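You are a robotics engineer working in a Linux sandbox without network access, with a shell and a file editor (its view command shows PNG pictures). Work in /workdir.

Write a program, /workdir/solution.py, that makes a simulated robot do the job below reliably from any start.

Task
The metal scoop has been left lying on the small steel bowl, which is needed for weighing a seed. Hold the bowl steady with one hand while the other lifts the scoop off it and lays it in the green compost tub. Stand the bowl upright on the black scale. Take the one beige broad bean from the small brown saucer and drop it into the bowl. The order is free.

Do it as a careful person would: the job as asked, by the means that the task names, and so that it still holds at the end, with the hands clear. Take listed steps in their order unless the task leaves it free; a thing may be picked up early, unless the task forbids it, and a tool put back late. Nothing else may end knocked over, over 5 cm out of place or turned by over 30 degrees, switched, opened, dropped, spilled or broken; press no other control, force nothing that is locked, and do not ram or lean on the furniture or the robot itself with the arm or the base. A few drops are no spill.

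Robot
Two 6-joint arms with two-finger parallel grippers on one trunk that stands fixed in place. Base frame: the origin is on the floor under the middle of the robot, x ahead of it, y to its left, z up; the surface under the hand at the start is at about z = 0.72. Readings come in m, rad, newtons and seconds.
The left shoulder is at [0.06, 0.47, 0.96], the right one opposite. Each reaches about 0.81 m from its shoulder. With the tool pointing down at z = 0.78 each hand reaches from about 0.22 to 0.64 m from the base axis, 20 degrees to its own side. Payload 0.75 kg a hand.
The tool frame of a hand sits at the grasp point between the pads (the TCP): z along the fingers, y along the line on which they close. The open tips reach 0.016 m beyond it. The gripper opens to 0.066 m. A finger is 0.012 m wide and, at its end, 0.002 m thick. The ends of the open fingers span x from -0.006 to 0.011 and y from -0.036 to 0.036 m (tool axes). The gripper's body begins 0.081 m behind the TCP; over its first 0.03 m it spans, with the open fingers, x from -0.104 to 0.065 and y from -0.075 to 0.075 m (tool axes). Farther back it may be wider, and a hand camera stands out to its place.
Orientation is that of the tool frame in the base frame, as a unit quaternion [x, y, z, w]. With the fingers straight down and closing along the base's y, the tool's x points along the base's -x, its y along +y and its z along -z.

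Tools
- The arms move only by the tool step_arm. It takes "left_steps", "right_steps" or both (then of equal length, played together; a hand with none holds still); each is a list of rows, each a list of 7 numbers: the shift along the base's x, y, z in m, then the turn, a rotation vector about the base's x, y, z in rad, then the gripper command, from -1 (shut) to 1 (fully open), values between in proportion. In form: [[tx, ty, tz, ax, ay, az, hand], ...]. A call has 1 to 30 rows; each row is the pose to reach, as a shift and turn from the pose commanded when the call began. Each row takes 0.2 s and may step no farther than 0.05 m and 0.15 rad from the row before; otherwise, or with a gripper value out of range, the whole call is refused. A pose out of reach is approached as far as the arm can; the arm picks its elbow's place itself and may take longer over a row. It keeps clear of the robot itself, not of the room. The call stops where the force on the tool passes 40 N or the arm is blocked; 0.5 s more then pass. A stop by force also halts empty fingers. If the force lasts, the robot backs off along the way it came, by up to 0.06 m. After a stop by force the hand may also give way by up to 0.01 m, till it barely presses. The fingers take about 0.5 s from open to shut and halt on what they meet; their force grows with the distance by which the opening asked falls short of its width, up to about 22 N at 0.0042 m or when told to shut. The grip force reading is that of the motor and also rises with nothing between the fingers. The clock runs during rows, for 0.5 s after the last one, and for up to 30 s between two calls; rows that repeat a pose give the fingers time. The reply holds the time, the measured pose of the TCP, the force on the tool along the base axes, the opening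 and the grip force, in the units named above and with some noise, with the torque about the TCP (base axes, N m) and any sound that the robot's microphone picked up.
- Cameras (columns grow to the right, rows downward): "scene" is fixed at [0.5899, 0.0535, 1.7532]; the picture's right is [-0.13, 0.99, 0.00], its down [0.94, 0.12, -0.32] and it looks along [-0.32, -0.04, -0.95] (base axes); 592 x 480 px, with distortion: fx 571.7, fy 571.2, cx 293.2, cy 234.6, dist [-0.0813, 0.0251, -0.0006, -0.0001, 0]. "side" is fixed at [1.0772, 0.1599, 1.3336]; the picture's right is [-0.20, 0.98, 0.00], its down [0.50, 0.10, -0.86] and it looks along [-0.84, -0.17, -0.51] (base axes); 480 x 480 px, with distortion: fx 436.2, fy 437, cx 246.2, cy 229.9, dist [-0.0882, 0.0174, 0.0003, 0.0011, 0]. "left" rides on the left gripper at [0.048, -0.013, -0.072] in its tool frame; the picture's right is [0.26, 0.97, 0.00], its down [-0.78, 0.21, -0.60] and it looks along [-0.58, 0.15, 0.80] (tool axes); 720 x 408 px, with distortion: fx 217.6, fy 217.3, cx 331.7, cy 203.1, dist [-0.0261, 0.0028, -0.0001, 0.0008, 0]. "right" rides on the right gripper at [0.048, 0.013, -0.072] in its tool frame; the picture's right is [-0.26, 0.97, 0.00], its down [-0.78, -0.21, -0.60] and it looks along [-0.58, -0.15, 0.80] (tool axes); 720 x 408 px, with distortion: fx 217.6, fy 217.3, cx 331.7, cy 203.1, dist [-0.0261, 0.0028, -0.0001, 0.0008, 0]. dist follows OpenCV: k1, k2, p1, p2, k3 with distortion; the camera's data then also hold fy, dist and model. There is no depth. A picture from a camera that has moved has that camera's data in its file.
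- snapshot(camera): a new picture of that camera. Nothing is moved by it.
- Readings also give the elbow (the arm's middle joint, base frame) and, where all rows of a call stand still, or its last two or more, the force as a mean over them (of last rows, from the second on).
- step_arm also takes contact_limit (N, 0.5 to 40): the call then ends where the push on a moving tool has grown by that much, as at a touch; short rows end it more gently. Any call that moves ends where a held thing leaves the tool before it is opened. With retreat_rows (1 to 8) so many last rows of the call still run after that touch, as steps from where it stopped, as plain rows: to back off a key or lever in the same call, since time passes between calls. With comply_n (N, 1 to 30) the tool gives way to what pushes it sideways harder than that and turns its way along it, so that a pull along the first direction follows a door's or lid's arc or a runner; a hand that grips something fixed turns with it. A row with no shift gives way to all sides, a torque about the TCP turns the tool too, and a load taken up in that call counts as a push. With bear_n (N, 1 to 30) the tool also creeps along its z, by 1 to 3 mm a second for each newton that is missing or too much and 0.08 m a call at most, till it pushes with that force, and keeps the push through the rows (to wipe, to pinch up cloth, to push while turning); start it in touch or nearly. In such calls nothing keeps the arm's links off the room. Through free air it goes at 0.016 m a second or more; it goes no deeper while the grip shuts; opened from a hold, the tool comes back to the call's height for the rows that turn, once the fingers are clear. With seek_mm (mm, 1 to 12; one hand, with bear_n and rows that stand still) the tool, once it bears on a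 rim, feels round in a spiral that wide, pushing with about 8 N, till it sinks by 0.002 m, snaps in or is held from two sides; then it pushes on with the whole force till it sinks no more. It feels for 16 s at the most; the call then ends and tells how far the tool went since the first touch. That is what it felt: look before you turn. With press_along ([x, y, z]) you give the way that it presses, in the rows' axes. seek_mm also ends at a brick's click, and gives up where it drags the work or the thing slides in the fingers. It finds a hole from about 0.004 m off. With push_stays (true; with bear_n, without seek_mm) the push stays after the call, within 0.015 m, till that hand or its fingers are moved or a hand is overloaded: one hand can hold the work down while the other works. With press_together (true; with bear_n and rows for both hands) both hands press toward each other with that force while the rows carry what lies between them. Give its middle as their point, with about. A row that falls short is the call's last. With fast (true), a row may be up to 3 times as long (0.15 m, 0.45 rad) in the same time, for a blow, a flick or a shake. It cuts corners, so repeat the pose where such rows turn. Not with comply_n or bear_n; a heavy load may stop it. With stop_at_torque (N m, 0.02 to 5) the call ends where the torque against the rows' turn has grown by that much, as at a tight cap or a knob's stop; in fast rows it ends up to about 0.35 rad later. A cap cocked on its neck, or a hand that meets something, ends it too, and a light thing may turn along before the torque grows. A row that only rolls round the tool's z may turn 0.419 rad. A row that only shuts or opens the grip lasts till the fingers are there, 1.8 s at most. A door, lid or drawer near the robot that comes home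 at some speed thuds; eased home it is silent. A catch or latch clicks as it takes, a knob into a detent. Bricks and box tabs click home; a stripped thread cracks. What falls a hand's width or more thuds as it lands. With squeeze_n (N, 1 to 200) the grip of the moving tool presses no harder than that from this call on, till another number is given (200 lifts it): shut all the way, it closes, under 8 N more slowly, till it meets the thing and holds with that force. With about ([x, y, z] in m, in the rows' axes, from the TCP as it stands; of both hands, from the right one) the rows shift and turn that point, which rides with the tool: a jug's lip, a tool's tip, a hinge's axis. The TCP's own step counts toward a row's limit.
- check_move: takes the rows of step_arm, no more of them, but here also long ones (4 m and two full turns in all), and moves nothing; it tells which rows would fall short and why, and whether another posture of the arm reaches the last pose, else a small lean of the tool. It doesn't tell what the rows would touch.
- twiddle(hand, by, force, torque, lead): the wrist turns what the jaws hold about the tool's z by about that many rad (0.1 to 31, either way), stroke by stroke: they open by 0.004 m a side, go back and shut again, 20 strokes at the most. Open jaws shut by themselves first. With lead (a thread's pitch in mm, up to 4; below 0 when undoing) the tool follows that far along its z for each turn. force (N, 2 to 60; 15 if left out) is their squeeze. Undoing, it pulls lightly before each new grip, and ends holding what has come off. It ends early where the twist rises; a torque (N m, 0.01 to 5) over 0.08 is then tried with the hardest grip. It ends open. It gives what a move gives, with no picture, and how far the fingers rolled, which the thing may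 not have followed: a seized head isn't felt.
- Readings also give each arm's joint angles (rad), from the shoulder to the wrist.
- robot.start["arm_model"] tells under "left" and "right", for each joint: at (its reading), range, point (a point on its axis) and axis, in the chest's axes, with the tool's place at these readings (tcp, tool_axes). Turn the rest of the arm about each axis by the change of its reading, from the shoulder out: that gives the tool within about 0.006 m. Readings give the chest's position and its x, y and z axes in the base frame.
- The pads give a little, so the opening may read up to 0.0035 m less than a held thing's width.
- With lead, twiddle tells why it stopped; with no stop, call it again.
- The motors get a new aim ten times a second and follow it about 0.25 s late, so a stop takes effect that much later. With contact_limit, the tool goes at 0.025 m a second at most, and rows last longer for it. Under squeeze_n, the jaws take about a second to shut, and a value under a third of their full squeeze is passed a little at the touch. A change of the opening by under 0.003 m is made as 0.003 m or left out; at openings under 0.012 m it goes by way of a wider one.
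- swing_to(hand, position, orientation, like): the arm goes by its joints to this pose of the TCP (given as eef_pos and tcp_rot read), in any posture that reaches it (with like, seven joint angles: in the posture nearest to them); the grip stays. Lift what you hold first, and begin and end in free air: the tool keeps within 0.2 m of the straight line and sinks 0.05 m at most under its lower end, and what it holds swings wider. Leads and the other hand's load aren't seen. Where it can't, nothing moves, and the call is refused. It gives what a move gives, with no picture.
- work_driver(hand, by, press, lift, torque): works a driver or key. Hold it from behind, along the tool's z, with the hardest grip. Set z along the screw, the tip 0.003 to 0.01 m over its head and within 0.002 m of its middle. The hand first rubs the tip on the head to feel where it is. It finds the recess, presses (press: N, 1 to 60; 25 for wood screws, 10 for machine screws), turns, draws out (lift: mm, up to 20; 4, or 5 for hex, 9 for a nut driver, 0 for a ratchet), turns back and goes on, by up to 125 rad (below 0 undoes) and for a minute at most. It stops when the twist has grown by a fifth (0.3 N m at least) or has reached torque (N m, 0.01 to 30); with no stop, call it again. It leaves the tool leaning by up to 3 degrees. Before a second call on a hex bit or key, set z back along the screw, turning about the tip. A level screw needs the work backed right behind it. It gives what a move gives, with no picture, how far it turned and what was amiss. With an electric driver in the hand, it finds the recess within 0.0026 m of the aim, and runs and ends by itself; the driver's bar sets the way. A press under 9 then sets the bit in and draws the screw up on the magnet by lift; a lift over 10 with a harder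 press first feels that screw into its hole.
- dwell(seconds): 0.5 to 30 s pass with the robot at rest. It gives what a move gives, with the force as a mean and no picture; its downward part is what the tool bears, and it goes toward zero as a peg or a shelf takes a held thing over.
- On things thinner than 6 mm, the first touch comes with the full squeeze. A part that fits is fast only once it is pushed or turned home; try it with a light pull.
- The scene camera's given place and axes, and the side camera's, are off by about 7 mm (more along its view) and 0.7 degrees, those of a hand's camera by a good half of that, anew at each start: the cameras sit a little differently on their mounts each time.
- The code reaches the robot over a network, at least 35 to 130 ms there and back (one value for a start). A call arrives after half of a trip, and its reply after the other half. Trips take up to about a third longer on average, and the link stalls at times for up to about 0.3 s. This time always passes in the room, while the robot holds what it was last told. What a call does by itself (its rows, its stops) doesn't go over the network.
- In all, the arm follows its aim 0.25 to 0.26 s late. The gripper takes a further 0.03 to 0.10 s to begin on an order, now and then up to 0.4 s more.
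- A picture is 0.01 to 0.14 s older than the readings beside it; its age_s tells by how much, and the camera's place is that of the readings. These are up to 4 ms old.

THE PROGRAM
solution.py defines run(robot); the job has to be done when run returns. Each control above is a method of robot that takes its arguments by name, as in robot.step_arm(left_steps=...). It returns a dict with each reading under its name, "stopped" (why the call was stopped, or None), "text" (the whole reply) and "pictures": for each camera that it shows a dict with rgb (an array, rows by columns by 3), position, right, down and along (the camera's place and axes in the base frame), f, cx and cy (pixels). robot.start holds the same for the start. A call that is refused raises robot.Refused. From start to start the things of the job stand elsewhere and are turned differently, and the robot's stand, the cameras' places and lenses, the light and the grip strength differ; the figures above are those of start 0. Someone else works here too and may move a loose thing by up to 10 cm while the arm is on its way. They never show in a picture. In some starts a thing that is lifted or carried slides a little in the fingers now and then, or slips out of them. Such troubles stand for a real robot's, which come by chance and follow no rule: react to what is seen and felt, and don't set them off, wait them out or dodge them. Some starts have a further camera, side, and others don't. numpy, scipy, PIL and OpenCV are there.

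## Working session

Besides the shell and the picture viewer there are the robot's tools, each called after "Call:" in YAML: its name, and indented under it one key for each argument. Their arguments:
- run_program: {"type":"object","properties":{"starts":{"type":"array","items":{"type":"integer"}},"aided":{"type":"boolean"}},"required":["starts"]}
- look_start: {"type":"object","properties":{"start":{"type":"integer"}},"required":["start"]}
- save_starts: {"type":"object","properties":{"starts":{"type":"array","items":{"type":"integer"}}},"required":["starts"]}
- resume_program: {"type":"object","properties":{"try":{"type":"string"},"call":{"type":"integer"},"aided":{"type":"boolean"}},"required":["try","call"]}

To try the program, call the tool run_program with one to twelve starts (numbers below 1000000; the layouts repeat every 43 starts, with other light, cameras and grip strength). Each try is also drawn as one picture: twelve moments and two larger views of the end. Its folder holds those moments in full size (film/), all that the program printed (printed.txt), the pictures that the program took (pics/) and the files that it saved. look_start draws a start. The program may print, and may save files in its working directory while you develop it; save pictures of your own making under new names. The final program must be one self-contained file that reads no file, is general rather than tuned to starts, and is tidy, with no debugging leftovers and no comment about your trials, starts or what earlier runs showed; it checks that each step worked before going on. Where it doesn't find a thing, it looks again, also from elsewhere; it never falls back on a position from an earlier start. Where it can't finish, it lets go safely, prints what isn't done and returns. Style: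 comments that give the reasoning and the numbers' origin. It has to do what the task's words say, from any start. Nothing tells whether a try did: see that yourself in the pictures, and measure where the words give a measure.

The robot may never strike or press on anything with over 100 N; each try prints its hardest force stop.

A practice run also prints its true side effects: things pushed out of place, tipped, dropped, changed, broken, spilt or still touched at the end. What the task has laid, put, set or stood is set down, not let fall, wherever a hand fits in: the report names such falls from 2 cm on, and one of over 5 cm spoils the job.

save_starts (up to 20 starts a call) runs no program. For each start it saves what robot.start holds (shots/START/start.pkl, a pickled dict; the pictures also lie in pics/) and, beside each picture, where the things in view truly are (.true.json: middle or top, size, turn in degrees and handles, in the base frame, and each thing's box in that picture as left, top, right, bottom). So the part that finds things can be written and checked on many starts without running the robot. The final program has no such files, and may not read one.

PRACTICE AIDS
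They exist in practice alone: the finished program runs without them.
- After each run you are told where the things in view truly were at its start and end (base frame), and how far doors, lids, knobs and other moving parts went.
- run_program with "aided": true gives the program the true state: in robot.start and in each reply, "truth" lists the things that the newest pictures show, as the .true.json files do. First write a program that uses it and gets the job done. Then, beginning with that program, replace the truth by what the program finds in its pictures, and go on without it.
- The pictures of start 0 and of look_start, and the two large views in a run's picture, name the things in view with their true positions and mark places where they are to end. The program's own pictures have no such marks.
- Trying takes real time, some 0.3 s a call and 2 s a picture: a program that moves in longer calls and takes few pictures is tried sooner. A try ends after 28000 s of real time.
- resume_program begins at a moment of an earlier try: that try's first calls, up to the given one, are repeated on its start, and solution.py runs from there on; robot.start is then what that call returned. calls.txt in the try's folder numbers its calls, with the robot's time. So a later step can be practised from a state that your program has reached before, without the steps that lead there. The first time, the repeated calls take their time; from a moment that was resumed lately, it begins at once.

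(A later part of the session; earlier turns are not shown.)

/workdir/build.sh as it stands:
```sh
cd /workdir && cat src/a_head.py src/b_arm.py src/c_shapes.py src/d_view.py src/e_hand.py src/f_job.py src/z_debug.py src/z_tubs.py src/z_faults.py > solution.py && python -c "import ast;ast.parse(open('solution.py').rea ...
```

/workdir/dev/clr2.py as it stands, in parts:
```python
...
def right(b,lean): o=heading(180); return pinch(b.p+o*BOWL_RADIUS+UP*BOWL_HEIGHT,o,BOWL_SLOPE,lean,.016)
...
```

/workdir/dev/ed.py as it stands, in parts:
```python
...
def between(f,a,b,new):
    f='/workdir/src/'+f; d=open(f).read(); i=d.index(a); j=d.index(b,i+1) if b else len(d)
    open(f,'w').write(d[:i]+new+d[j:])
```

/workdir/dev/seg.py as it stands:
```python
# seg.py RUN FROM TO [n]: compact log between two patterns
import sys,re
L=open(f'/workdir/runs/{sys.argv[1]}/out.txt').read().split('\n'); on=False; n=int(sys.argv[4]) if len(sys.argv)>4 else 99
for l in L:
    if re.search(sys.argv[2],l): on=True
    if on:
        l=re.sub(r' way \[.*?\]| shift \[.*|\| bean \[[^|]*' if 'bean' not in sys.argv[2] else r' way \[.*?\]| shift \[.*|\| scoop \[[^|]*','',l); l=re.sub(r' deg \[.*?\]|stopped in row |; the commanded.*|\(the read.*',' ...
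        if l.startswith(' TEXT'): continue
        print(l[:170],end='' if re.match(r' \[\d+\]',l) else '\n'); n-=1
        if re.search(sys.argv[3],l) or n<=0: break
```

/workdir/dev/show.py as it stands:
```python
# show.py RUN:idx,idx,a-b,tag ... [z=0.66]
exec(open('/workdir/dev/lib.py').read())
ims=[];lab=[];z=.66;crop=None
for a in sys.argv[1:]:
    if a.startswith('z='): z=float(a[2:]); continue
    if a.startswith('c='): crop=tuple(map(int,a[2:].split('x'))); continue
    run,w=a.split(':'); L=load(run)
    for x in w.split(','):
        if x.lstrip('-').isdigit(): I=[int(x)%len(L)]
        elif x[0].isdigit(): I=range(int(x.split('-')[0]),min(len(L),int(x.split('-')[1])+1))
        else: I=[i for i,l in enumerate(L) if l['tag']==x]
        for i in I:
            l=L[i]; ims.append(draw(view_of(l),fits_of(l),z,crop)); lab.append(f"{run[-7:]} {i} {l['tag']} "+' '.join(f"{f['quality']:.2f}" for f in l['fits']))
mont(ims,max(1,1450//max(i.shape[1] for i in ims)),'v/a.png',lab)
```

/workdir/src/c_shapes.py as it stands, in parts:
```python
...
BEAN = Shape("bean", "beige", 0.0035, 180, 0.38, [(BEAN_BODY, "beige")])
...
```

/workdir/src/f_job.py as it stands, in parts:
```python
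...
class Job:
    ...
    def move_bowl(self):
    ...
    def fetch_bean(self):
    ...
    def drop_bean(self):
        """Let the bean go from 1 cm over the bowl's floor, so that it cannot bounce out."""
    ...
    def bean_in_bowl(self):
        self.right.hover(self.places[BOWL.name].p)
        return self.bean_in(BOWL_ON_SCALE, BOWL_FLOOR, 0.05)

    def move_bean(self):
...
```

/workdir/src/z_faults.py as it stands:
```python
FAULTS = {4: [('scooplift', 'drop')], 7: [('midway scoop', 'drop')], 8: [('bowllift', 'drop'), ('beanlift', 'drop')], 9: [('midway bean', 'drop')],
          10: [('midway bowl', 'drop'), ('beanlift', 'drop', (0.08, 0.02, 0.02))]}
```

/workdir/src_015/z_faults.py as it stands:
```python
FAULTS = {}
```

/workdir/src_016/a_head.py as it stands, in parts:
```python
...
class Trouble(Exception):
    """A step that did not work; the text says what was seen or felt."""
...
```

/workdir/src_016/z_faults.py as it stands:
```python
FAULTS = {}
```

```bash
cd /workdir; python dev/seg.py 019_start9 "FAULT|beanlift" "XXXX" 140
```

```text
 [53] beanlift right gap 14.4 | dish [396 -299 761] y-135 t0 | bean [284 -150 757] y-87 t0 | thought [284.5 -151.9 755.5] y-83 pitch -1
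 r t=212 to [284.6 -148.9 840.1] err [2.6 0.1 0.3] q [0.94, 0.34, 1.89, 0.04, 0.92, -0.79] Fz -9.8 gap 14.4
 r t=215 to [341.5 -218.2 840.4] err [-0.3 -0 0.2] q [0.71, 0.3, 1.95, 0.04, 0.91, -1.02] Fz -4.7 gap 14.4
FAULT ('midway bean', 'drop')
TROUBLE injected slip
 [54] look scene dish [396 -299 761] y-135 t0 | scale [375 -300 729] y-90 t0 | tub [358 253 765] y-74 t0 | saucer [278 -150 730] y-90 t0 | bean [342 -221 741] y-88 t0
 r t=228 to [342.5 -219 880.5] err [0.7 1 -0.7] q [0.71, 0.24, 1.89, 0.04, 1.03, -1.01] Fz -10.0 gap 19.0
 r t=229 to [343.2 -218 890 ] err [0 -0.1 -0.3] q [0.71, 0.22, 1.87, 0.03, 1.07, -1.01] Fz -10.9 gap 19.0
 r t=231 to [393.7 -290.8 857.9] err [-0.6 -0.4 0.3] q [0.48, 0.28, 1.91, 0.03, 0.99, -1.12] Fz 6.0 gap 65.5
 [55] look right BOWL_ON_SCALE [395.2 -301.6 739.7] yaw -0 tip [1.5 1.8] q 0.74 s 0.98 off [-0.8 -2.6 1.7] trueyaw -135.0
 BEAN [384.5 -272.4 741.7] yaw 13 tip [1.5 1.8] q 0.18 s 1.00 off [42.5 -51.4 3.7] trueyaw -88.0
 r t=234 to [394.8 -291.6 898.2] err [1.2 0.1 -0.4] q [0.48, 0.22, 1.85, 0.03, 1.11, -1.1] Fz -9.4 gap 65.5
 r t=235 to [396 -291.5 897.8] err [0 0 0] q [0.48, 0.22, 1.85, 0.03, 1.11, -1.1] Fz -10.3 gap 65.5
 r t=241 to [230.7 -155 1020 ] err [1.6 0.3 -2.1] q [1.08, -0.01, 1.72, -0.02, 1.41, 1.1] Fz -7.2 gap 65.5
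 [56] look right SAUCER [274.6 -157.6 718.4] yaw 0 tip [1 2.3] q 0.78 s 1.00 off [-3.4 -7.6 -1.6] trueyaw -90.0
 r t=248 to [274.6 -157.6 838.4] err [-2.5 -0.5 1.1] q [0.94, 0.31, 1.94, 0.09, 0.92, -0.68] Fz 3.9 gap 65.5
 [57] look right SAUCER [278.5 -154.7 719.4] yaw 0 tip [1 2.3] q 0.78 s 1.00 off [0.5 -4.7 -0.6] trueyaw -90.0
 BEAN [310.4 -163.6 723.4] yaw -112 tip [1 2.3] q 0.10 s 1.00 off [-31.6 57.4 -14.6] trueyaw -88.0
 r t=250 to [274.9 -159 879.4] err [2.6 0.5 0.4] q [0.93, 0.24, 1.89, 0.08, 1.04, -0.68] Fz -10.8 gap 65.5
 r t=252 to [277.5 -158.5 890 ] err [0.5 -0.4 0.2] q [0.93, 0.22, 1.87, 0.07, 1.07, -0.67] Fz -10.4 gap 65.5
 r t=258 to [327.2 -222.3 1020 ] err [1.9 1.2 0.9] q [0.76, 0.02, 1.68, -0.03, 1.43, 0.77] Fz -10.0 gap 65.5
 [58] look right STRAY_BEAN [343.5 -224.1 720.6] yaw -93 tip [1 2.3] q 0.70 s 1.00 off [1.5 -3.1 -17.4] trueyaw -88.0
 r t=264 to [343.5 -224.1 840.6] err [-2.3 -1.5 -0.6] q [0.68, 0.31, 1.95, 0.08, 0.93, -0.93] Fz 5.0 gap 65.5
 [59] look right STRAY_BEAN [343 -222.8 738.2] yaw -89 tip [1 2.3] q 0.70 s 1.00 off [1 -1.8 0.2] trueyaw -88.0
 miss [0 0 0]
 [60] to bean right gap 65.5 | dish [396 -299 761] y-135 t0 | bean [342 -221 741] y-88 t0
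 r t=267 to [347.8 -221.5 874.1] err [1.2 -0 0.2] q [0.69, 0.25, 1.89, 0.04, 1.02, -0.92] Fz -11.0 gap 27.6
 [61] look right STRAY_BEAN [342.6 -222.7 738 ] yaw -89 tip [1 2.3] q 0.73 s 1.00 off [0.6 -1.7 0 ] trueyaw -88.0
 r t=270 to [344.6 -220.2 804 ] err [0.3 1.4 2 ] q [0.7, 0.39, 1.96, 0.06, 0.81, -0.93] Fz 6.8 gap 27.6
 [62] look right STRAY_BEAN [339.7 -222.1 738 ] yaw -136 tip [1 2.3] q 0.30 s 1.00 off [-2.3 -1.1 -0 ] trueyaw -88.0
TROUBLE the bean is not where it was
 [63] look scene dish [354 -287 761] y-135 t0 | scale [375 -300 729] y-90 t0 | tub [358 253 765] y-74 t0 | saucer [278 -150 730] y-90 t0 | bean [342 -221 741] y-88 t0
 r t=278 to [346.5 -219.7 846 ] err [-0.8 -1.2 -0.8] q [0.69, 0.3, 1.93, 0.05, 0.93, -0.93] Fz -11.0 gap 27.6
 r t=280 to [345.7 -220.9 890 ] err [2.3 -0.7 -1.1] q [0.69, 0.23, 1.87, 0.04, 1.07, -0.91] Fz -11.0 gap 27.6
 r t=282 to [395.2 -301.6 859.7] err [-0.5 0.8 0.3] q [0.45, 0.27, 1.92, 0.04, 0.98, -1.15] Fz 6.6 gap 65.5
 [64] look right BOWL_ON_SCALE [354.3 -290.2 740 ] yaw -0 tip [1.7 2.5] q 0.67 s 0.88 off [0.3 -3.2 2 ] trueyaw -135.0
 BEAN [335.4 -249.5 742 ] yaw 30 tip [1.7 2.5] q 0.00 s 0.00 off [-6.6 -28.5 4 ] trueyaw -88.0
 r t=285 to [396.3 -301.4 900 ] err [0.7 -0.3 -0.5] q [0.44, 0.2, 1.86, 0.04, 1.11, -1.16] Fz -9.2 gap 65.5
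 r t=286 to [397 -301.7 899.5] err [0 0 0] q [0.44, 0.2, 1.86, 0.04, 1.11, -1.16] Fz -11.1 gap 65.5
 r t=292 to [228.5 -154.7 1020 ] err [1.6 0.7 -2.2] q [1.09, -0.0, 1.72, -0.03, 1.41, 1.11] Fz -1.7 gap 65.5
 [65] look right SAUCER [277.4 -158.2 718.3] yaw 0 tip [1.1 2.9] q 0.79 s 1.00 off [-0.6 -8.2 -1.7] trueyaw -90.0
 r t=299 to [277.4 -158.2 838.3] err [-2.4 -1.2 1 ] q [0.92, 0.31, 1.94, 0.1, 0.92, -0.7] Fz 3.2 gap 65.5
 [66] look right SAUCER [279.4 -155.1 719.4] yaw -0 tip [1.2 2.8] q 0.78 s 1.00 off [1.4 -5.1 -0.6] trueyaw -90.0
 BEAN [300.7 -153.8 723.4] yaw 93 tip [1.2 2.8] q 0.11 s 1.00 off [-41.3 67.2 -14.6] trueyaw -88.0
 r t=302 to [278 -160.5 879.2] err [1.6 0.5 0.4] q [0.92, 0.24, 1.89, 0.09, 1.04, -0.69] Fz -10.6 gap 65.5
 r t=303 to [279.6 -160 890 ] err [0.2 -0.4 -0.2] q [0.91, 0.22, 1.88, 0.09, 1.07, -0.69] Fz -10.6 gap 65.5
 r t=309 to [327.6 -222.7 1020 ] err [2.5 1.1 1.7] q [0.76, 0.02, 1.67, -0.02, 1.43, 0.76] Fz -10.3 gap 65.5
 [67] look right STRAY_BEAN [345.9 -223.9 720.2] yaw 98 tip [1.2 2.8] q 0.62 s 1.00 off [3.9 -2.9 -17.8] trueyaw -88.0
 r t=315 to [345.9 -223.9 840.2] err [-2.1 -1.6 0.3] q [0.68, 0.31, 1.94, 0.08, 0.94, -0.94] Fz 6.5 gap 65.5
 [68] look right STRAY_BEAN [342.8 -222.2 737.9] yaw 75 tip [1.2 2.8] q 0.36 s 1.00 off [0.8 -1.2 -0.1] trueyaw -88.0
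 STRAY_BEAN [345.6 -227.2 720 ] yaw 0 tip [1.2 2.8] q 0.00 s 0.00 off [3.6 -6.2 -18 ] trueyaw -88.0
 r t=318 to [346.7 -226.5 880.4] err [1 -0.1 0.1] q [0.67, 0.24, 1.88, 0.08, 1.06, -0.94] Fz -9.3 gap 65.5
 r t=320 to [347.7 -226.6 890 ] err [-0.1 -0.2 -0.4] q [0.67, 0.23, 1.87, 0.08, 1.09, -0.93] Fz -9.1 gap 65.5
 r t=326 to [264.4 -155.1 1020 ] err [2.1 1.3 2.4] q [1.01, 0.05, 1.63, -0.03, 1.44, 1.02] Fz -8.9 gap 65.5
 [69] look right STRAY_BEAN [350.8 -232.6 720 ] yaw 96 tip [1.2 2.8] q 0.63 s 1.00 off [8.8 -11.6 -18 ] trueyaw -88.0
 r t=332 to [350.8 -232.6 840 ] err [-3.2 -0.1 -1.8] q [0.65, 0.31, 1.95, 0.09, 0.93, -0.96] Fz 6.6 gap 65.5
 [70] look right STRAY_BEAN [347.7 -216.3 738 ] yaw 17 tip [1.2 2.8] q 0.27 s 1.00 off [5.7 4.7 -0 ] trueyaw -88.0
 STRAY_BEAN [388.3 -74.4 720.2] yaw 24 tip [1.2 2.8] q 0.21 s 1.00 off [46.3 146.6 -17.8] trueyaw -88.0
 r t=335 to [350.6 -233.9 878.1] err [1.4 -1.1 -0.8] q [0.64, 0.25, 1.89, 0.07, 1.06, -0.96] Fz -10.7 gap 65.5
 r t=336 to [352 -235 890] err [0.2 -1 -0.6] q [0.64, 0.22, 1.87, 0.07, 1.1, -0.96] Fz -11.1 gap 65.5
 r t=342 to [339.3 -290.2 1020 ] err [1.5 0.5 -0.5] q [0.58, -0.09, 1.81, -0.02, 1.41, 0.59] Fz -10.6 gap 65.5
 [71] look right STRAY_BEAN [345 -216.8 720.3] yaw 91 tip [1.2 2.8] q 0.61 s 1.00 off [3 4.2 -17.7] trueyaw -88.0
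 r t=349 to [345 -216.8 840.3] err [-0.8 -1.2 -0 ] q [0.69, 0.32, 1.91, 0.08, 0.95, -0.93] Fz 3.1 gap 65.5
 [72] look right STRAY_BEAN [343 -222.5 738 ] yaw 86 tip [1.2 2.8] q 0.43 s 1.00 off [1 -1.5 0 ] trueyaw -88.0
 miss [0 0 0]
 [73] to bean right gap 65.5 | dish [354 -287 761] y-135 t0 | bean [342 -221 741] y-88 t0
 r t=351 to [349.1 -221.5 873.9] err [0.1 0.3 0.5] q [0.69, 0.25, 1.88, 0.05, 1.03, -0.83] Fz -11.2 gap 27.6
 [74] look right STRAY_BEAN [343.1 -222.1 737.9] yaw 90 tip [1.2 2.8] q 0.49 s 1.00 off [1.1 -1.1 -0.1] trueyaw -88.0
 r t=355 to [345.5 -219.7 803.9] err [-0.4 0.6 1.4] q [0.7, 0.39, 1.96, 0.07, 0.82, -0.93] Fz 6.1 gap 27.6
 [75] look right STRAY_BEAN [340.2 -222.2 738 ] yaw 47 tip [1.2 2.8] q 0.30 s 1.00 off [-1.8 -1.2 0 ] trueyaw -88.0
TROUBLE the bean is not where it was
 [76] look scene dish [354 -287 761] y-135 t0 | scale [375 -300 729] y-90 t0 | tub [358 253 765] y-74 t0 | saucer [278 -150 730] y-90 t0 | bean [342 -221 741] y-88 t0
 r t=363 to [347 -220.2 845.2] err [0.1 -0.4 -1.4] q [0.69, 0.31, 1.93, 0.06, 0.93, -0.93] Fz -10.9 gap 27.6
 r t=365 to [347.1 -220.6 890 ] err [0.9 -2 -0.1] q [0.69, 0.22, 1.87, 0.05, 1.07, -0.91] Fz -10.0 gap 27.6
 r t=367 to [354.3 -290.2 860 ] err [0.2 2.2 1.2] q [0.53, 0.19, 2.04, 0.06, 0.95, -1.08] Fz -3.8 gap 65.5
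 [77] look right BOWL_ON_SCALE [352.9 -290.3 739.7] yaw -0 tip [1.7 2.2] q 0.64 s 0.97 off [-1.1 -3.3 1.7] trueyaw -135.0
 BEAN [343 -261.4 741.7] yaw 14 tip [1.7 2.2] q 0.19 s 1.00 off [1 -40.4 3.7] trueyaw -88.0
 r t=370 to [356.5 -289.1 901.1] err [0.7 -0.7 -0.7] q [0.52, 0.12, 1.98, 0.05, 1.08, -1.08] Fz -10.6 gap 65.5
 r t=371 to [357.2 -289.8 900.4] err [0 0 0.1] q [0.52, 0.12, 1.98, 0.05, 1.08, -1.08] Fz -11.3 gap 65.5
 r t=377 to [229.4 -155.1 1020 ] err [2 -0.4 -3.7] q [1.09, -0.0, 1.72, -0.03, 1.41, 1.1] Fz -7.5 gap 65.5
 [78] look right SAUCER [276.4 -157.8 718.4] yaw 0 tip [1 2.7] q 0.79 s 1.00 off [-1.6 -7.8 -1.6] trueyaw -90.0
 r t=384 to [276.4 -157.8 838.4] err [-2.2 0.5 1 ] q [0.93, 0.31, 1.93, 0.09, 0.92, -0.69] Fz 4.3 gap 65.5
 [79] look right SAUCER [278.9 -154.5 719.5] yaw -0 tip [1 2.6] q 0.78 s 1.00 off [0.9 -4.5 -0.5] trueyaw -90.0
 BEAN [311.1 -160.2 723.5] yaw -88 tip [1 2.6] q 0.09 s 1.00 off [-30.9 60.8 -14.5] trueyaw -88.0
 r t=387 to [277.1 -158.3 879.3] err [2 0.5 1.2] q [0.92, 0.24, 1.88, 0.08, 1.04, -0.68] Fz -11.0 gap 65.5
 r t=388 to [279.1 -157.8 890 ] err [0.6 -0.1 0.8] q [0.92, 0.22, 1.87, 0.08, 1.07, -0.68] Fz -10.2 gap 65.5
 r t=394 to [328.1 -222.1 1020 ] err [1.8 1.4 0.3] q [0.76, 0.03, 1.67, -0.02, 1.43, 0.77] Fz -10.3 gap 65.5
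 [80] look right STRAY_BEAN [344.9 -223.3 720.1] yaw -86 tip [1 2.6] q 0.61 s 1.00 off [2.9 -2.3 -17.9] trueyaw -88.0
 r t=400 to [344.9 -223.3 840.1] err [-1.1 -0.9 0.5] q [0.68, 0.31, 1.94, 0.07, 0.93, -0.93] Fz 7.3 gap 65.5
 [81] look right STRAY_BEAN [340 -220.8 738 ] yaw -143 tip [1 2.6] q 0.35 s 1.00 off [-2 0.2 0 ] trueyaw -88.0
 STRAY_BEAN [345.7 -225.5 720 ] yaw 11 tip [1 2.6] q 0.00 s 0.00 off [3.7 -4.5 -18 ] trueyaw -88.0
 r t=403 to [346.5 -225.2 880.5] err [0.4 -0.4 -0.7] q [0.67, 0.24, 1.88, 0.07, 1.06, -0.94] Fz -9.5 gap 65.5
 r t=405 to [346.9 -225.6 890 ] err [0.9 -0.8 -0.5] q [0.67, 0.23, 1.86, 0.06, 1.1, -0.92] Fz -10.6 gap 65.5
 r t=410 to [263.9 -154.5 1020 ] err [0.9 0.6 -0.7] q [1.01, 0.05, 1.64, -0.03, 1.43, 1.01] Fz -9.7 gap 65.5
 [82] look right STRAY_BEAN [349.2 -231.3 720 ] yaw 95 tip [1 2.6] q 0.60 s 1.00 off [7.2 -10.3 -18 ] trueyaw -88.0
 r t=417 to [349.2 -231.3 840 ] err [-1.5 -0.2 -0.3] q [0.66, 0.31, 1.94, 0.08, 0.94, -0.96] Fz 5.5 gap 65.5
 [83] look right STRAY_BEAN [339.3 -220.6 738 ] yaw -143 tip [1 2.6] q 0.31 s 1.00 off [-2.7 0.4 0 ] trueyaw -88.0
 STRAY_BEAN [385.3 -82.4 720.3] yaw -11 tip [1 2.6] q 0.20 s 1.00 off [43.3 138.6 -17.7] trueyaw -88.0
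 r t=420 to [350.7 -232.5 879.6] err [0.7 -0.3 1 ] q [0.65, 0.24, 1.89, 0.08, 1.06, -0.95] Fz -10.1 gap 65.5
 r t=421 to [351.4 -232.8 890 ] err [0.2 -0.6 -0.8] q [0.65, 0.22, 1.88, 0.08, 1.09, -0.95] Fz -10.3 gap 65.5
 r t=427 to [337.9 -290.3 1020 ] err [2.5 -0.2 0 ] q [0.58, -0.09, 1.81, -0.02, 1.41, 0.6] Fz -10.1 gap 65.5
 [84] look right STRAY_BEAN [343.8 -215.7 719.8] yaw 94 tip [1 2.6] q 0.59 s 1.00 off [1.8 5.3 -18.2] trueyaw -88.0
 r t=434 to [343.8 -215.7 839.8] err [-1.5 -0.4 1 ] q [0.7, 0.32, 1.92, 0.08, 0.95, -0.92] Fz 4.0 gap 65.5
 [85] look right STRAY_BEAN [343.2 -222.3 738 ] yaw 88 tip [1 2.6] q 0.45 s 1.00 off [1.2 -1.3 -0 ] trueyaw -88.0
 miss [0 0 0]
 [86] to bean right gap 65.5 | dish [354 -287 761] y-135 t0 | bean [342 -221 741] y-88 t0
```

```bash
cd /workdir; python dev/show.py z=0.66 019_start9:59,61,62,64,68,75; cat runs/019_start9/printed.txt | tail -20
```

```text
FAULT ('midway bean', 'drop')
move_bean: injected slip
move_bean: the bean is not where it was
move_bean: the bean is not where it was
move_bean: the bean is not where it was
Not done: bean dropped into the bowl
```

View /workdir/v/a.png

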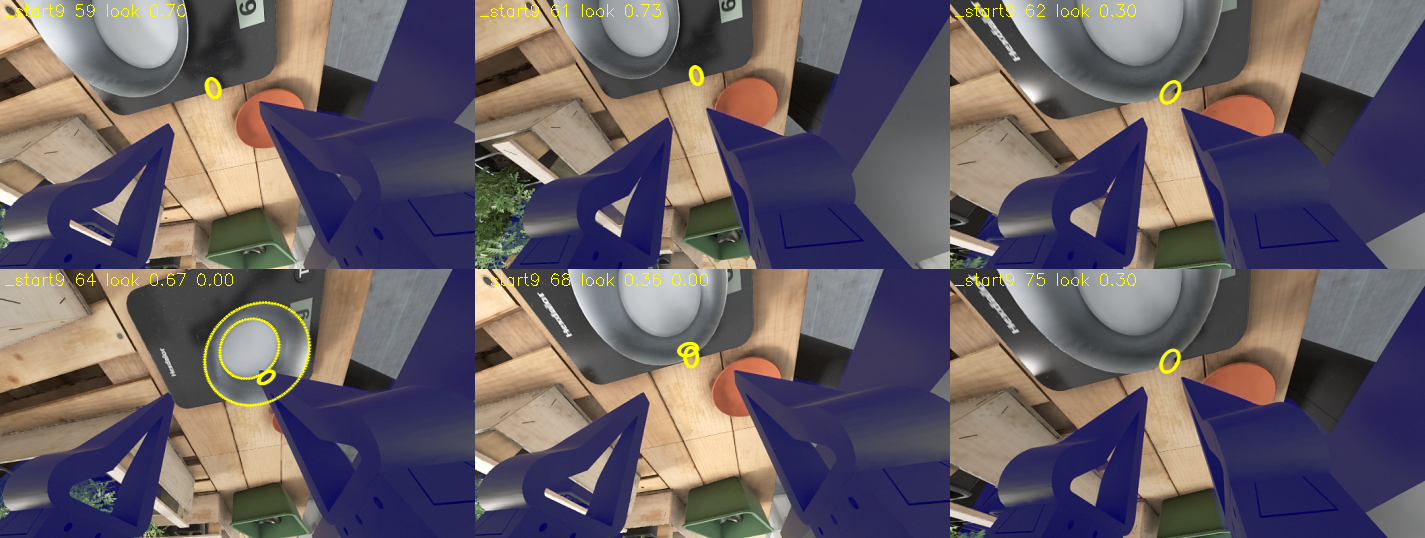

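```bash
cd /workdir; grep -n "TROUBLE\|FAULT" -A2 runs/019_start10/out.txt | cut -c1-260; echo; python dev/seg.py 019_start12 "SAUCER" "beanlift" 60 | cut -c1-150
```

```text
110:FAULT ('midway bowl', 'drop')
111:TROUBLE injected slip
112- [36] look scene
113-     dish [ 443. -154.  743.] y-74 t0 | scoop [337. 315. 762.] y-127 t11 | scale [ 425. -300.  729.] y-90 t0 | tub [336. 315. 765.] y-96 t0 | saucer [ 330. -150.  730.] y-90 t0 | bean [ 330. -150.  727.] y-90 t0
--
131:TROUBLE the right hand does not reach [ 0.4 -0.1  0.8]
132- [42] look scene
133-     dish [ 443. -154.  743.] y-74 t0 | scoop [337. 315. 762.] y-127 t11 | scale [ 425. -300.  729.] y-90 t0 | tub [336. 315. 765.] y-96 t0 | saucer [ 330. -150.  730.] y-90 t0 | bean [ 330. -150.  727.] y-90 t0
--
226:FAULT ('beanlift', 'drop', (0.08, 0.02, 0.02))
227-  r t=308 to [ 413.6 -125.2  789.3] err [-1.1  0.  -4.1] deg [-0.2 -0.1  0. ] way [-1  1 -1  1  1 -1] q [0.78, 0.72, 1.42, -0.02, 1.01, -0.96] Fz 2.2 gap 14.3
228:TROUBLE injected slip
229- [71] look scene
230-     dish [ 448. -299.  761.] y-118 t0 | scoop [337. 315. 762.] y-127 t11 | scale [ 425. -300.  729.] y-90 t0 | tub [336. 315. 765.] y-96 t0 | saucer [ 337. -148.  730.] y-90 t0 | bean [ 412. -129.  723.] y-84 t0
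--
263:TROUBLE the bean is not where it was
264- [80] look scene
265-     dish [ 448. -299.  761.] y-118 t0 | scoop [337. 315. 762.] y-127 t11 | scale [ 425. -300.  729.] y-90 t0 | tub [336. 315. 765.] y-96 t0 | saucer [ 337. -148.  730.] y-90 t0 | bean [ 484. -158.  723.] y-86 t0

 SAUCER [222.6 -109.3 719.3] yaw 0 tip [-0 0] q 0.78 s 0.60 off [-7.4 -9.3 -0.7] trueyaw -90.0
 r t=172 to [172.6 -109.3 1020 ] err [0.8 0.3 -2.1] q [1.27, 0.07, 1.63, -0.01, 1.44, 1.28] Fz -5.8 gap 65.9
 [43] look right SAUCER [226.7 -89 716.6] yaw 0 tip [1.1 -0.5] q 0.76 s 0.61 off [-3.3 11 -3.4] trueyaw -90.0
 r t=179 to [256 -89 836.6] err [-1.4 -2.1 0.1] q [1.08, 0.43, 1.75, 0.03, 0.96, -0.51] Fz 2.1 gap 65.9
 [44] look right SAUCER [226.2 -93.6 715.3] yaw -0 tip [1.3 -1.4] q 0.77 s 0.94 off [-3.8 6.4 -4.7] trueyaw -90.0
 BEAN [227.3 -92.8 719.8] yaw 92 tip [1.3 -1.4] q 0.63 s 1.00 off [-2.7 7.2 -4.2] trueyaw -90.0
 r t=182 to [259 -91.1 780.6] err [-0.9 -1.7 -0.5] q [1.02, 0.58, 1.73, 0.17, 0.9, -0.66] Fz 4.7 gap 0.0
 [45] look right SAUCER [225.6 -94.3 713.8] yaw -0 tip [1.5 -1.9] q 0.72 s 0.70 off [-4.4 5.7 -6.2] trueyaw -90.0
 miss [0.8 0 41 ]
 feel 5:-1.2/6N 10:0.1/5N 15:1.5/4N 21:0.0/6N 26:1.0/6N 31:1.3/6N 36:1.4/6N 41:1.2/6N
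 r t=195 to [292.8 -90.9 739.5] err [-1 -0.4 -0.6] q [0.96, 0.72, 1.63, 0.17, 0.86, -0.73] Fz 3.3 gap 0.0
 [46] drawn right gap 0.0 | dish [346 -250 761] y-141 t0 | scoop [301 308 762] y-126 t6 
 r t=197 to [289.6 -91.5 759.3] err [-0 -2.4 -1.2] q [0.96, 0.67, 1.65, 0.17, 0.9, -0.71] Fz -9.3 gap 0.0
 r t=199 to [295.4 -94.6 797.7] err [1.3 2.5 0.7] q [0.95, 0.59, 1.62, 0.15, 1.0, -0.7] Fz -9.1 gap 0.0
 r t=201 to [296.7 -92.1 890 ] err [1.6 1.5 -0.3] q [0.95, 0.45, 1.53, 0.14, 1.23, -0.66] Fz -9.4 gap 0.0
 r t=203 to [256 -94.3 833.8] err [-1.9 -3.2 1.3] q [1.1, 0.4, 1.81, -0.02, 0.89, -0.48] Fz -4.3 gap 65.9
 [47] look right SAUCER [254.2 -91.6 716.2] yaw -0 tip [1.2 -2.1] q 0.76 s 1.00 off [-5.8 7.4 -3.8] trueyaw -92.0
 BEAN [255.6 -90.4 720.5] yaw 90 tip [1.2 -2.1] q 0.64 s 1.00 off [-4.4 8.6 -3.5] trueyaw -92.0
 miss [0 0 3]
 [48] to bean right gap 65.9 | dish [346 -250 761] y-141 t0 | scoop [301 308 762] y-126 t6 
 r t=205 to [258.4 -89.6 856.5] err [-0.1 0.9 -1.1] q [1.08, 0.4, 1.72, 0.02, 1.01, -0.5] Fz 0.1 gap 28.2
 [49] look right SAUCER [254.9 -91.5 715.8] yaw -0 tip [1 -2.1] q 0.76 s 0.93 off [-5.1 7.5 -4.2] trueyaw -92.0
 BEAN [256.3 -90.6 720.1] yaw 89 tip [1 -2.1] q 0.64 s 1.00 off [-3.7 8.4 -3.9] trueyaw -92.0
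 r t=209 to [257.9 -88.1 786.1] err [-0.9 -0.2 -0.2] q [1.08, 0.54, 1.76, 0.03, 0.84, -0.49] Fz 5.7 gap 28.2
 [50] look right SAUCER [255.1 -91 715.4] yaw 0 tip [1.2 -1.7] q 0.77 s 0.78 off [-4.9 8 -4.6] trueyaw -92.0
 BEAN [256.9 -90.9 719.7] yaw 78 tip [1.2 -1.7] q 0.56 s 1.00 off [-3.1 8.1 -4.3] trueyaw -92.0
 r t=213 to [258.8 -88.4 755.6] err [-1 -0 -0.1] q [1.08, 0.61, 1.77, 0.05, 0.74, -0.32] Fz 5.2 gap 28.2
 [51] look right SAUCER [254.7 -91 715.3] yaw 0 tip [1.2 -1.6] q 0.78 s 0.72 off [-5.3 8 -4.7] trueyaw -92.0
 BEAN [256.5 -90.6 719.6] yaw 79 tip [1.2 -1.6] q 0.49 s 1.00 off [-3.5 8.4 -4.4] trueyaw -92.0
 miss [0.4 0.6 19.9]
 r t=216 to [258 -87.5 741.6] err [0.9 0.7 0.5] q [1.07, 0.64, 1.77, 0.06, 0.71, -0.34] Fz 5.8 gap 28.2
 feel 2:0.1/5N 4:1.8/7N 6:4.1/12N
 [52] bean0 right gap 27.8 | dish [346 -250 761] y-141 t0 | scoop [301 308 762] y-126 t6 
 [53] at bean right gap 27.8 | dish [346 -250 761] y-141 t0 | scoop [301 308 762] y-126 t6 
 [54] held bean right gap 14.7 | dish [346 -250 761] y-141 t0 | scoop [301 308 762] y-126 t6 | thought [258 -86.2 723.7] y-102 pitch -1
 r t=225 to [259 -83.6 769.8] err [0.8 -0.4 0.4] q [1.08, 0.58, 1.77, 0.04, 0.76, -0.32] Fz -8.7 gap 14.7
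 [55] beanlift right
```

```bash
cd /workdir; python dev/seg.py 019_start10 "FAULT .'midway" "beanlift" 60 | cut -c1-150 | head -40
```

```text
FAULT ('midway bowl', 'drop')
TROUBLE injected slip
 [36] look scene dish [443 -154 743] y-74 t0 | scoop [337 315 762] y-127 t11 | scale [425 -300 729] y-90 t0 | tub [336 315 765] y-96 t0 | saucer [330 
 r t=165 to [361.8 -197 858.3] err [1.4 -1.7 1.6] q [0.75, 0.16, 2.15, -0.08, 0.42, -0.88] Fz -6.5 gap 19.1
 r t=167 to [363.2 -198.7 890 ] err [2.3 0.6 1.6] q [0.75, 0.1, 2.11, -0.08, 0.53, -0.88] Fz -10.2 gap 19.1
 r t=173 to [380 -314.2 1020 ] err [7.3 -7 -3.9] q [0.46, 0.0, 1.71, -0.07, 1.41, 0.53] Fz -7.4 gap 66.0
 [37] look right SCALE [424.1 -305.1 716.6] yaw 2 tip [-2.6 -0.3] q 0.79 s 0.92 off [-0.9 -5.1 -3.4] trueyaw -90.0
 BOWL_ON_SCALE [361.6 -310.3 734.7] yaw -0 tip [-2.6 -0.4] q 0.16 s 0.98 off [-81.4 -156.3 14.7] trueyaw -74.0
 r t=178 to [375.5 -188 1020 ] err [-0.7 0.1 -1.9] q [0.74, 0.22, 1.42, -0.01, 1.5, 0.74] Fz -7.5 gap 66.0
 [38] look right BOWL [442.7 -159 721.7] yaw 0 tip [-2.6 -0.8] q 0.72 s 1.00 off [-0.3 -5 1.7] trueyaw -74.0
 [39] to bowl right gap 66.0 | dish [443 -154 743] y-74 t0 | scoop [337 315 762] y-127 t11 
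 r t=186 to [355.5 -226 861.9] err [2.8 -0.7 4.5] q [0.47, 0.1, 2.36, 1.33, 0.44, -2.4] Fz 4.3 gap 18.9
 [40] look right BOWL [431 -142.7 719.5] yaw 0 tip [0.4 -0.7] q 0.74 s 1.00 off [-12 11.3 -0.5] trueyaw -74.0
 r t=189 to [359.9 -177.3 811.8] err [-2.6 -5.3 -2.9] q [0.6, 0.33, 2.31, 1.9, 0.38, -2.9] Fz 5.5 gap 18.9
 [41] look right BOWL [436 -138.5 720.6] yaw 0 tip [1.5 -1.7] q 0.73 s 0.91 off [-7 15.5 0.6] trueyaw -74.0
TROUBLE the right hand does not reach [0.4 -0.1 0.8]
 [42] look scene dish [443 -154 743] y-74 t0 | scoop [337 315 762] y-127 t11 | scale [425 -300 729] y-90 t0 | tub [336 315 765] y-96 t0 | saucer [330 
 r t=197 to [347.1 -206.7 839.2] err [2.8 3.9 3.3] q [0.55, 0.19, 2.37, 1.68, 0.4, -2.71] Fz -9.2 gap 18.9
 r t=199 to [349.9 -202.8 890 ] err [-3.2 1.8 -1.2] q [0.55, 0.05, 2.35, 1.32, 0.42, -2.3] Fz -10.0 gap 18.9
 r t=206 to [374.1 -305.1 1020 ] err [-5.5 16.2 -4.3] q [0.5, -0.0, 1.72, 0.07, 1.41, 0.42] Fz -6.8 gap 65.8
 [43] look right SCALE [426.1 -315.4 717.2] yaw 2 tip [-0.4 -0.3] q 0.76 s 1.00 off [1.1 -15.4 -2.8] trueyaw -90.0
 BOWL_ON_SCALE [364 -317.5 735.4] yaw -0 tip [-0.4 -0.3] q 0.17 s 1.00 off [-79 -163.5 15.4] trueyaw -74.0
 r t=210 to [386 -138.5 1020 ] err [1.1 1.3 -1.5] q [0.8, 0.38, 1.18, -0.01, 1.58, 0.79] Fz -8.6 gap 65.8
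 [44] look right BOWL [443.8 -163.4 723.5] yaw 0 tip [-1.6 -1 ] q 0.71 s 1.00 off [0.8 -9.4 3.5] trueyaw -74.0
 [45] to bowl right gap 65.8 | dish [443 -154 743] y-74 t0 | scoop [337 315 762] y-127 t11 
 r t=218 to [348.4 -173.7 882 ] err [-0.7 -3 5.5] q [0.88, 0.15, 2.03, -0.27, 0.68, -0.53] Fz -0.8 gap 18.9
 [46] look right BOWL [443.1 -152.6 718.4] yaw 0 tip [-2.1 -1.2] q 0.73 s 0.98 off [0.1 1.4 -1.6] trueyaw -74.0
 r t=221 to [367.9 -155.6 820.9] err [-2.8 0.8 -3.3] q [0.89, 0.38, 1.98, -0.4, 0.51, -0.4] Fz 3.7 gap 18.9
 [47] look right BOWL [444.3 -150.9 718.2] yaw 0 tip [-2.2 -1.5] q 0.70 s 0.88 off [1.3 3.1 -1.8] trueyaw -74.0
 r t=224 to [380.3 -150.4 789.8] err [-1.1 0.2 -1.2] q [0.87, 0.48, 1.94, -0.46, 0.46, -0.35] Fz 5.6 gap 18.9
 [48] look right BOWL [445.1 -151.1 717.9] yaw 0 tip [-2.1 -1.4] q 0.69 s 0.85 off [2.1 2.9 -2.1] trueyaw -74.0
 miss [0.4 2.1 26.7]
 feel 5:0.4/6N 11:0.4/6N 16:0.0/6N 21:0.4/6N 27:0.8/6N
 [49] at bowl right gap 18.9 | dish [443 -154 743] y-74 t0 | scoop [337 315 762] y-127 t11 
 [50] held bowl right gap 2.1 | dish [442 -150 745] y-69 t3 | scoop [337 315 762] y-127 t11 | thought [447.3 -150.3 720.4] y0 pitch 0
 r t=236 to [391.5 -145.8 805.4] err [0.3 0.4 0.2] q [0.85, 0.46, 1.89, -0.4, 0.5, -0.43] Fz -10.6 gap 1.8
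 [51] look right BOWL [444.3 -147.7 760.3] yaw 0 tip [-2.1 -1.4] q 0.67 s 0.66 off [2.3 1.3 1.3] trueyaw -68.0
 [52] bowllift right gap 1.8 | dish [442 -148 785] y-68 t3 | scoop [337 315 762] y-127 t11 | thought [445.4 -149.3 761.7] y0 pitch 1
 r t=238 to [391.8 -145.4 819.2] err [0.6 -0.8 0.1] q [0.85, 0.43, 1.88, -0.37, 0.54, -0.46] Fz -10.9 gap 1.8
 r t=240 to [374.4 -246.5 819.3] err [-1.4 0.1 0.8] q [0.68, 0.23, 2.22, -0.35, 0.37, -0.61] Fz -8.1 gap 1.8
```

```bash
cd /workdir; cp -r src src_019
python - <<'E'
exec(open('dev/ed.py').read())
between('f_job.py','    def move_bean(self):','    # ------------------------------------------------------------ the whole','''    def move_bean(self):
        """Someone may shift the bowl while the hand is away, so it is checked on the pan again."""
        if self.right.load is not BEAN:
            if BEAN.name in self.places:
                self.move_bowl()
                if self.bean_in_bowl():
                    return
            self.fetch_bean()
        self.drop_bean()
        self.move_bowl()
        if not self.bean_in_bowl():
            raise Trouble("the bean does not lie in the bowl")

''')
E
echo "FAULTS = {9: [('midway bean', 'drop')]}" > src/z_faults.py; sh build.sh
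```

```text
 1601  9635 80372 solution.py
```

Call:
run_program:
  starts: [9]
  aided: true

```text
start 9: the program ran to its end; ended at 341 s after 222 calls; force stops 0; side effects: none; picture: runs/020_start9/film.png
truly, at the start (base frame, m): weighing dish middle [0.405, -0.05, 0.743], turned -90.0 degrees; compost scoop middle [0.405, -0.06, 0.778], turned -89.0 degrees; compost tub middle [0.358, 0.253, 0.765], turned -74.0 degrees; seed scale pan top [0.393, -0.3, 0.738], turned -90.0 degrees; broad bean seed middle [0.28, -0.15, 0.727], turned -90.0 degrees; seed scale middle [0.375, -0.3, 0.729], turned -90.0 degrees; bean saucer middle [0.28, -0.15, 0.73], turned -90.0 degrees; seed scale tare button middle [0.289, -0.355, 0.739], slid to -0.0 (shut 0.0, open 0.002); wire card holder middle [0.637, -0.38, 0.983], turned -90.0 degrees; comfrey leaves middle [0.621, 0.216, 0.861], turned to 0.0 degrees (shut 0.0, open 75.0); comfrey leaves middle [0.616, 0.261, 0.871], turned to 0.2 degrees (shut 0.0, open 75.0); tansy leaves middle [0.624, -0.07, 0.842], turned to 0.3 degrees (shut 0.0, open 75.0); tansy leaves middle [0.665, -0.191, 0.844], turned to 0.1 degrees (shut 0.0, open 75.0); tansy leaves middle [0.666, -0.139, 0.831], turned to 0.0 degrees (shut 0.0, open 75.0); tansy leaves middle [0.64, -0.018, 0.844], turned to -0.0 degrees (shut 0.0, open 75.0); comfrey leaves middle [0.607, 0.36, 0.88], turned to 0.6 degrees (shut 0.0, open 75.0)
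truly, at the end (base frame, m): weighing dish middle [0.401, -0.305, 0.761], turned -136.0 degrees; compost scoop middle [0.349, 0.252, 0.762], turned -107.0 degrees; compost tub middle [0.358, 0.253, 0.765], turned -74.0 degrees; seed scale pan top [0.393, -0.3, 0.738], turned -90.0 degrees; broad bean seed middle [0.402, -0.307, 0.745], turned -91.0 degrees; seed scale tare button middle [0.289, -0.355, 0.739], slid to -0.0 (shut 0.0, open 0.002); seed scale middle [0.375, -0.3, 0.729], turned -90.0 degrees; wire card holder middle [0.637, -0.38, 0.983], turned -90.0 degrees; comfrey leaves middle [0.607, 0.36, 0.88], turned to 0.6 degrees (shut 0.0, open 75.0); bean saucer middle [0.277, -0.151, 0.73], turned -90.0 degrees; comfrey leaves middle [0.616, 0.261, 0.871], turned to 0.2 degrees (shut 0.0, open 75.0); comfrey leaves middle [0.641, 0.335, 0.872], turned to -0.3 degrees (shut 0.0, open 75.0); comfrey leaves middle [0.621, 0.216, 0.861], turned to 0.0 degrees (shut 0.0, open 75.0); tagetes leaves middle [0.669, -0.489, 0.882], turned to 0.1 degrees (shut 0.0, open 75.0); comfrey plant middle [0.63, 0.352, 0.769], turned -87.0 degrees
truly, parts that move: seed scale tare button slides from 0 (shut) to 2 (open) mm: -0 at the start, -0 to -0 on the way, -0 at the end; comfrey leaves turns from 0 (shut) to 75 (open) degrees: 0 at the start, 0 to 0.2 on the way, 0 at the end; tansy leaves turns from 0 (shut) to 75 (open) degrees: 0.3 at the start, -0 to 0.3 on the way, 0.3 at the end; tansy leaves turns from 0 (shut) to 75 (open) degrees: 0.1 at the start, 0 to 0.1 on the way, 0 at the end; comfrey leaves turns from 0 (shut) to 75 (open) degrees: 0.6 at the start, -0.3 to 0.6 on the way, -0.3 at the end; tagetes leaves turns from 0 (shut) to 75 (open) degrees: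 0.1 at the start, 0.1 to 0.1 on the way, 0.1 at the end; tansy leaves turns from 0 (shut) to 75 (open) degrees: 0.3 at the start, 0.3 to 0.3 on the way, 0.3 at the end; comfrey leaves turns from 0 (shut) to 75 (open) degrees: 0 at the start, 0 to 0.6 on the way, 0.6 at the end
FAULT ('midway bean', 'drop')
move_bean: injected slip
Done.
```

```bash
cd /workdir; python dev/seg.py 020_start9 "FAULT" "XXXX" 200 | grep -v "^ r t\|^ l t" | cut -c1-170 | head -50
```

```text
FAULT ('midway bean', 'drop')
TROUBLE injected slip
 [53] look scene dish [399 -298 761] y-135 t0 | scoop [349 252 762] y-107 t14 | scale [375 -300 729] y-90 t0 | tub [358 253 765] y-74 t0 | saucer [277 -151 730] y-90 t0 
 [54] look right SCALE [376.1 -302.4 716.4] yaw 1 tip [1.7 2.8] q 0.79 s 0.99 off [1.1 -2.4 -3.6] trueyaw -90.0
 BOWL_ON_SCALE [398.7 -299.3 738.3] yaw 0 tip [1.7 2.8] q 0.75 s 1.00 off [-0.3 -1.3 0.3] trueyaw -135.0
 [55] look right BOWL_ON_SCALE [398.2 -300.6 739.7] yaw 0 tip [2.1 1.9] q 0.69 s 0.97 off [-0.8 -2.6 1.7] trueyaw -135.0
 BEAN [400 -348.7 741.7] yaw -10 tip [2.1 1.9] q 0.19 s 1.00 off [39 -118.7 3.7] trueyaw -103.0
 [56] look right SAUCER [273.3 -160.3 718.1] yaw 0 tip [1.4 2.4] q 0.78 s 1.00 off [-3.7 -9.3 -1.9] trueyaw -90.0
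 [57] look right SAUCER [276.6 -155.7 718.9] yaw -0 tip [1 2.3] q 0.78 s 1.00 off [-0.4 -4.7 -1.1] trueyaw -90.0
 BEAN [239 -171.4 722.9] yaw 116 tip [1 2.3] q 0.13 s 1.00 off [-122 58.6 -15.1] trueyaw -103.0
 [58] look right STRAY_BEAN [363.1 -232.9 720.8] yaw 78 tip [1 2.3] q 0.71 s 1.00 off [2.1 -2.9 -17.2] trueyaw -103.0
 [59] look right STRAY_BEAN [361 -231.7 738 ] yaw 75 tip [1 2.3] q 0.78 s 1.00 off [-0 -1.7 0 ] trueyaw -103.0
 miss [0 0 0]
 [60] to bean right gap 65.5 | dish [399 -298 761] y-135 t0 | scoop [349 252 762] y-107 t14 
 [61] look right STRAY_BEAN [360.7 -231.2 738 ] yaw 75 tip [1 2.3] q 0.80 s 1.00 off [-0.3 -1.2 -0 ] trueyaw -103.0
 [62] look right STRAY_BEAN [361.4 -232.5 738.1] yaw 76 tip [1 2.3] q 0.77 s 1.00 off [0.4 -2.5 0.1] trueyaw -103.0
 [63] look right STRAY_BEAN [361.6 -232.5 738.5] yaw 75 tip [1 2.3] q 0.69 s 1.00 off [0.6 -2.5 0.5] trueyaw -103.0
 miss [0.3 1.8 19.9]
 feel 2:0.0/5N 4:0.1/6N 6:0.9/8N 8:2.8/14N 10:4.8/18N
 [64] bean0 right gap 26.9 | dish [401 -305 761] y-136 t0 | scoop [349 252 762] y-107 t14 
 [65] at bean right gap 26.9 | dish [401 -305 761] y-136 t0 | scoop [349 252 762] y-107 t14 
 [66] held bean right gap 14.4 | dish [401 -305 761] y-136 t0 | scoop [349 252 762] y-107 t14 | thought [364.8 -231.9 739.3] y-105 pitch -1
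 [67] beanlift right gap 14.4 | dish [401 -305 761] y-136 t0 | scoop [349 252 762] y-107 t14 | thought [365.7 -230.5 769.7] y-105 pitch -1
 [68] look right BOWL_ON_SCALE [399.7 -307.9 739.4] yaw 0 tip [1.8 1.9] q 0.77 s 0.77 off [-1.3 -2.9 1.4] trueyaw -136.0
 [69] look right BOWL_ON_SCALE [400.1 -307.8 739.5] yaw -0 tip [1.8 1.8] q 0.68 s 0.75 off [-0.9 -2.8 1.5] trueyaw -136.0
 miss [0.4 0.4 45.3]
 [70] inbowl right gap 14.4 | dish [401 -305 761] y-136 t0 | scoop [349 252 762] y-107 t14 | thought [401 -306.7 756.3] y-90 pitch -0
 [71] look right SCALE [373.2 -301.6 716 ] yaw 1 tip [1.8 2.3] q 0.79 s 0.94 off [-1.8 -1.6 -4 ] trueyaw -90.0
 BOWL_ON_SCALE [398.2 -305.7 737.8] yaw 0 tip [1.8 2.3] q 0.71 s 1.00 off [-2.8 -0.7 -0.2] trueyaw -136.0
 [72] look right BOWL_ON_SCALE [399.8 -307.6 739.8] yaw 0 tip [2.1 1.8] q 0.75 s 0.98 off [-1.2 -2.6 1.8] trueyaw -136.0
 BEAN [401.7 -309 741.9] yaw 88 tip [2.1 1.8] q 0.78 s 1.00 off [-0.3 -2 -0.1] trueyaw -91.0
```

View /workdir/runs/020_start9/film.png

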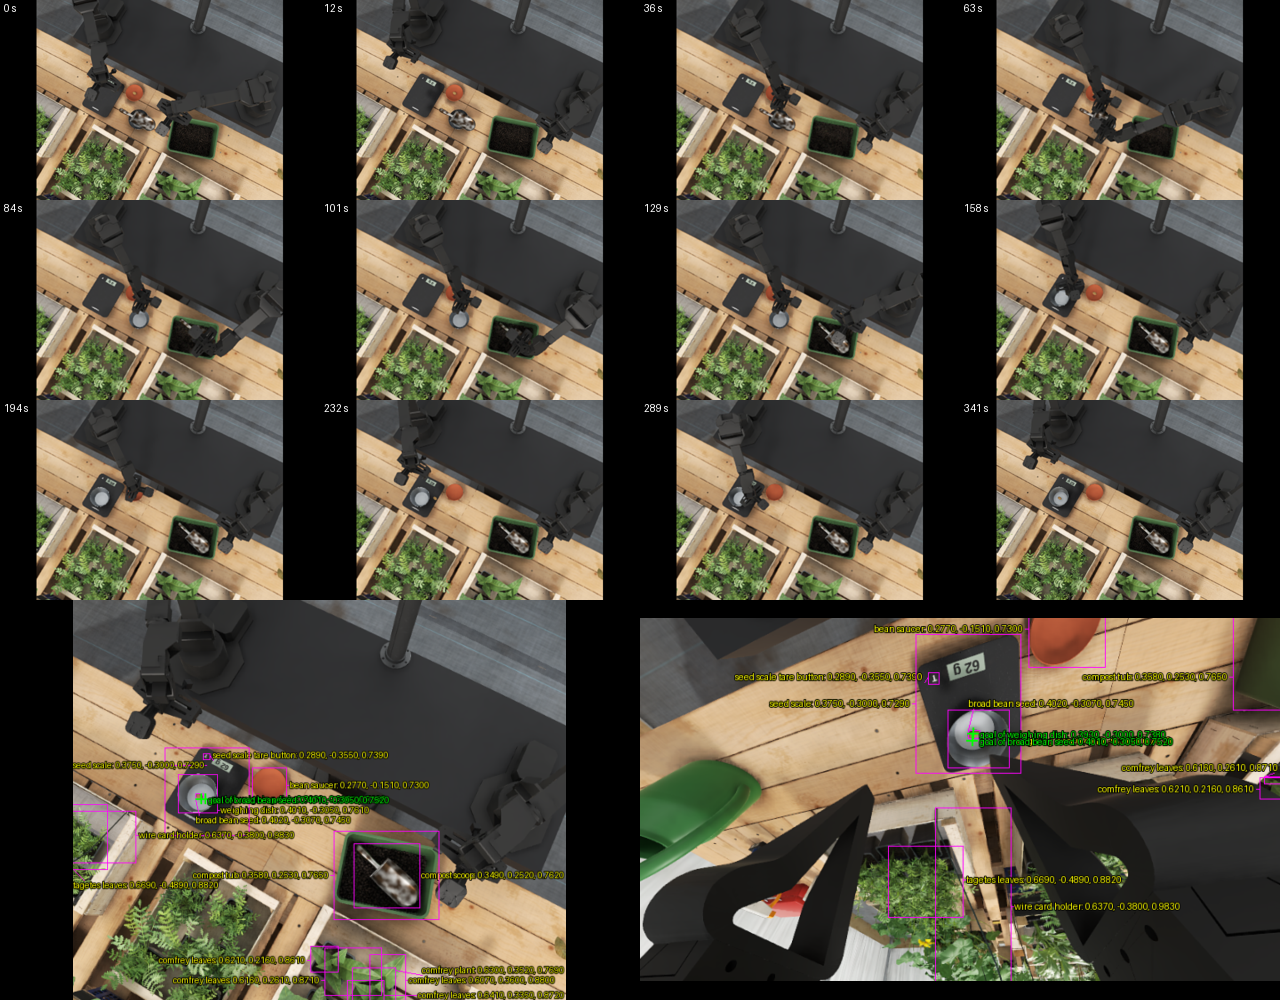

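```bash
cd /workdir; cat > src/z_faults.py <<'E'
FAULTS = {}
_mb = Job.move_bowl
_n = []
def _off(self):
    global PAN
    if _n: return _mb(self)
    keep = PAN; PAN = keep + [-0.035, 0.015, 0]
    try:
        _mb(self); _n.append(1)
    finally:
        PAN = keep
_off.__name__ = 'move_bowl'
Job.move_bowl = _off
E
sh build.sh
```

```text
 1613  9669 80601 solution.py
```

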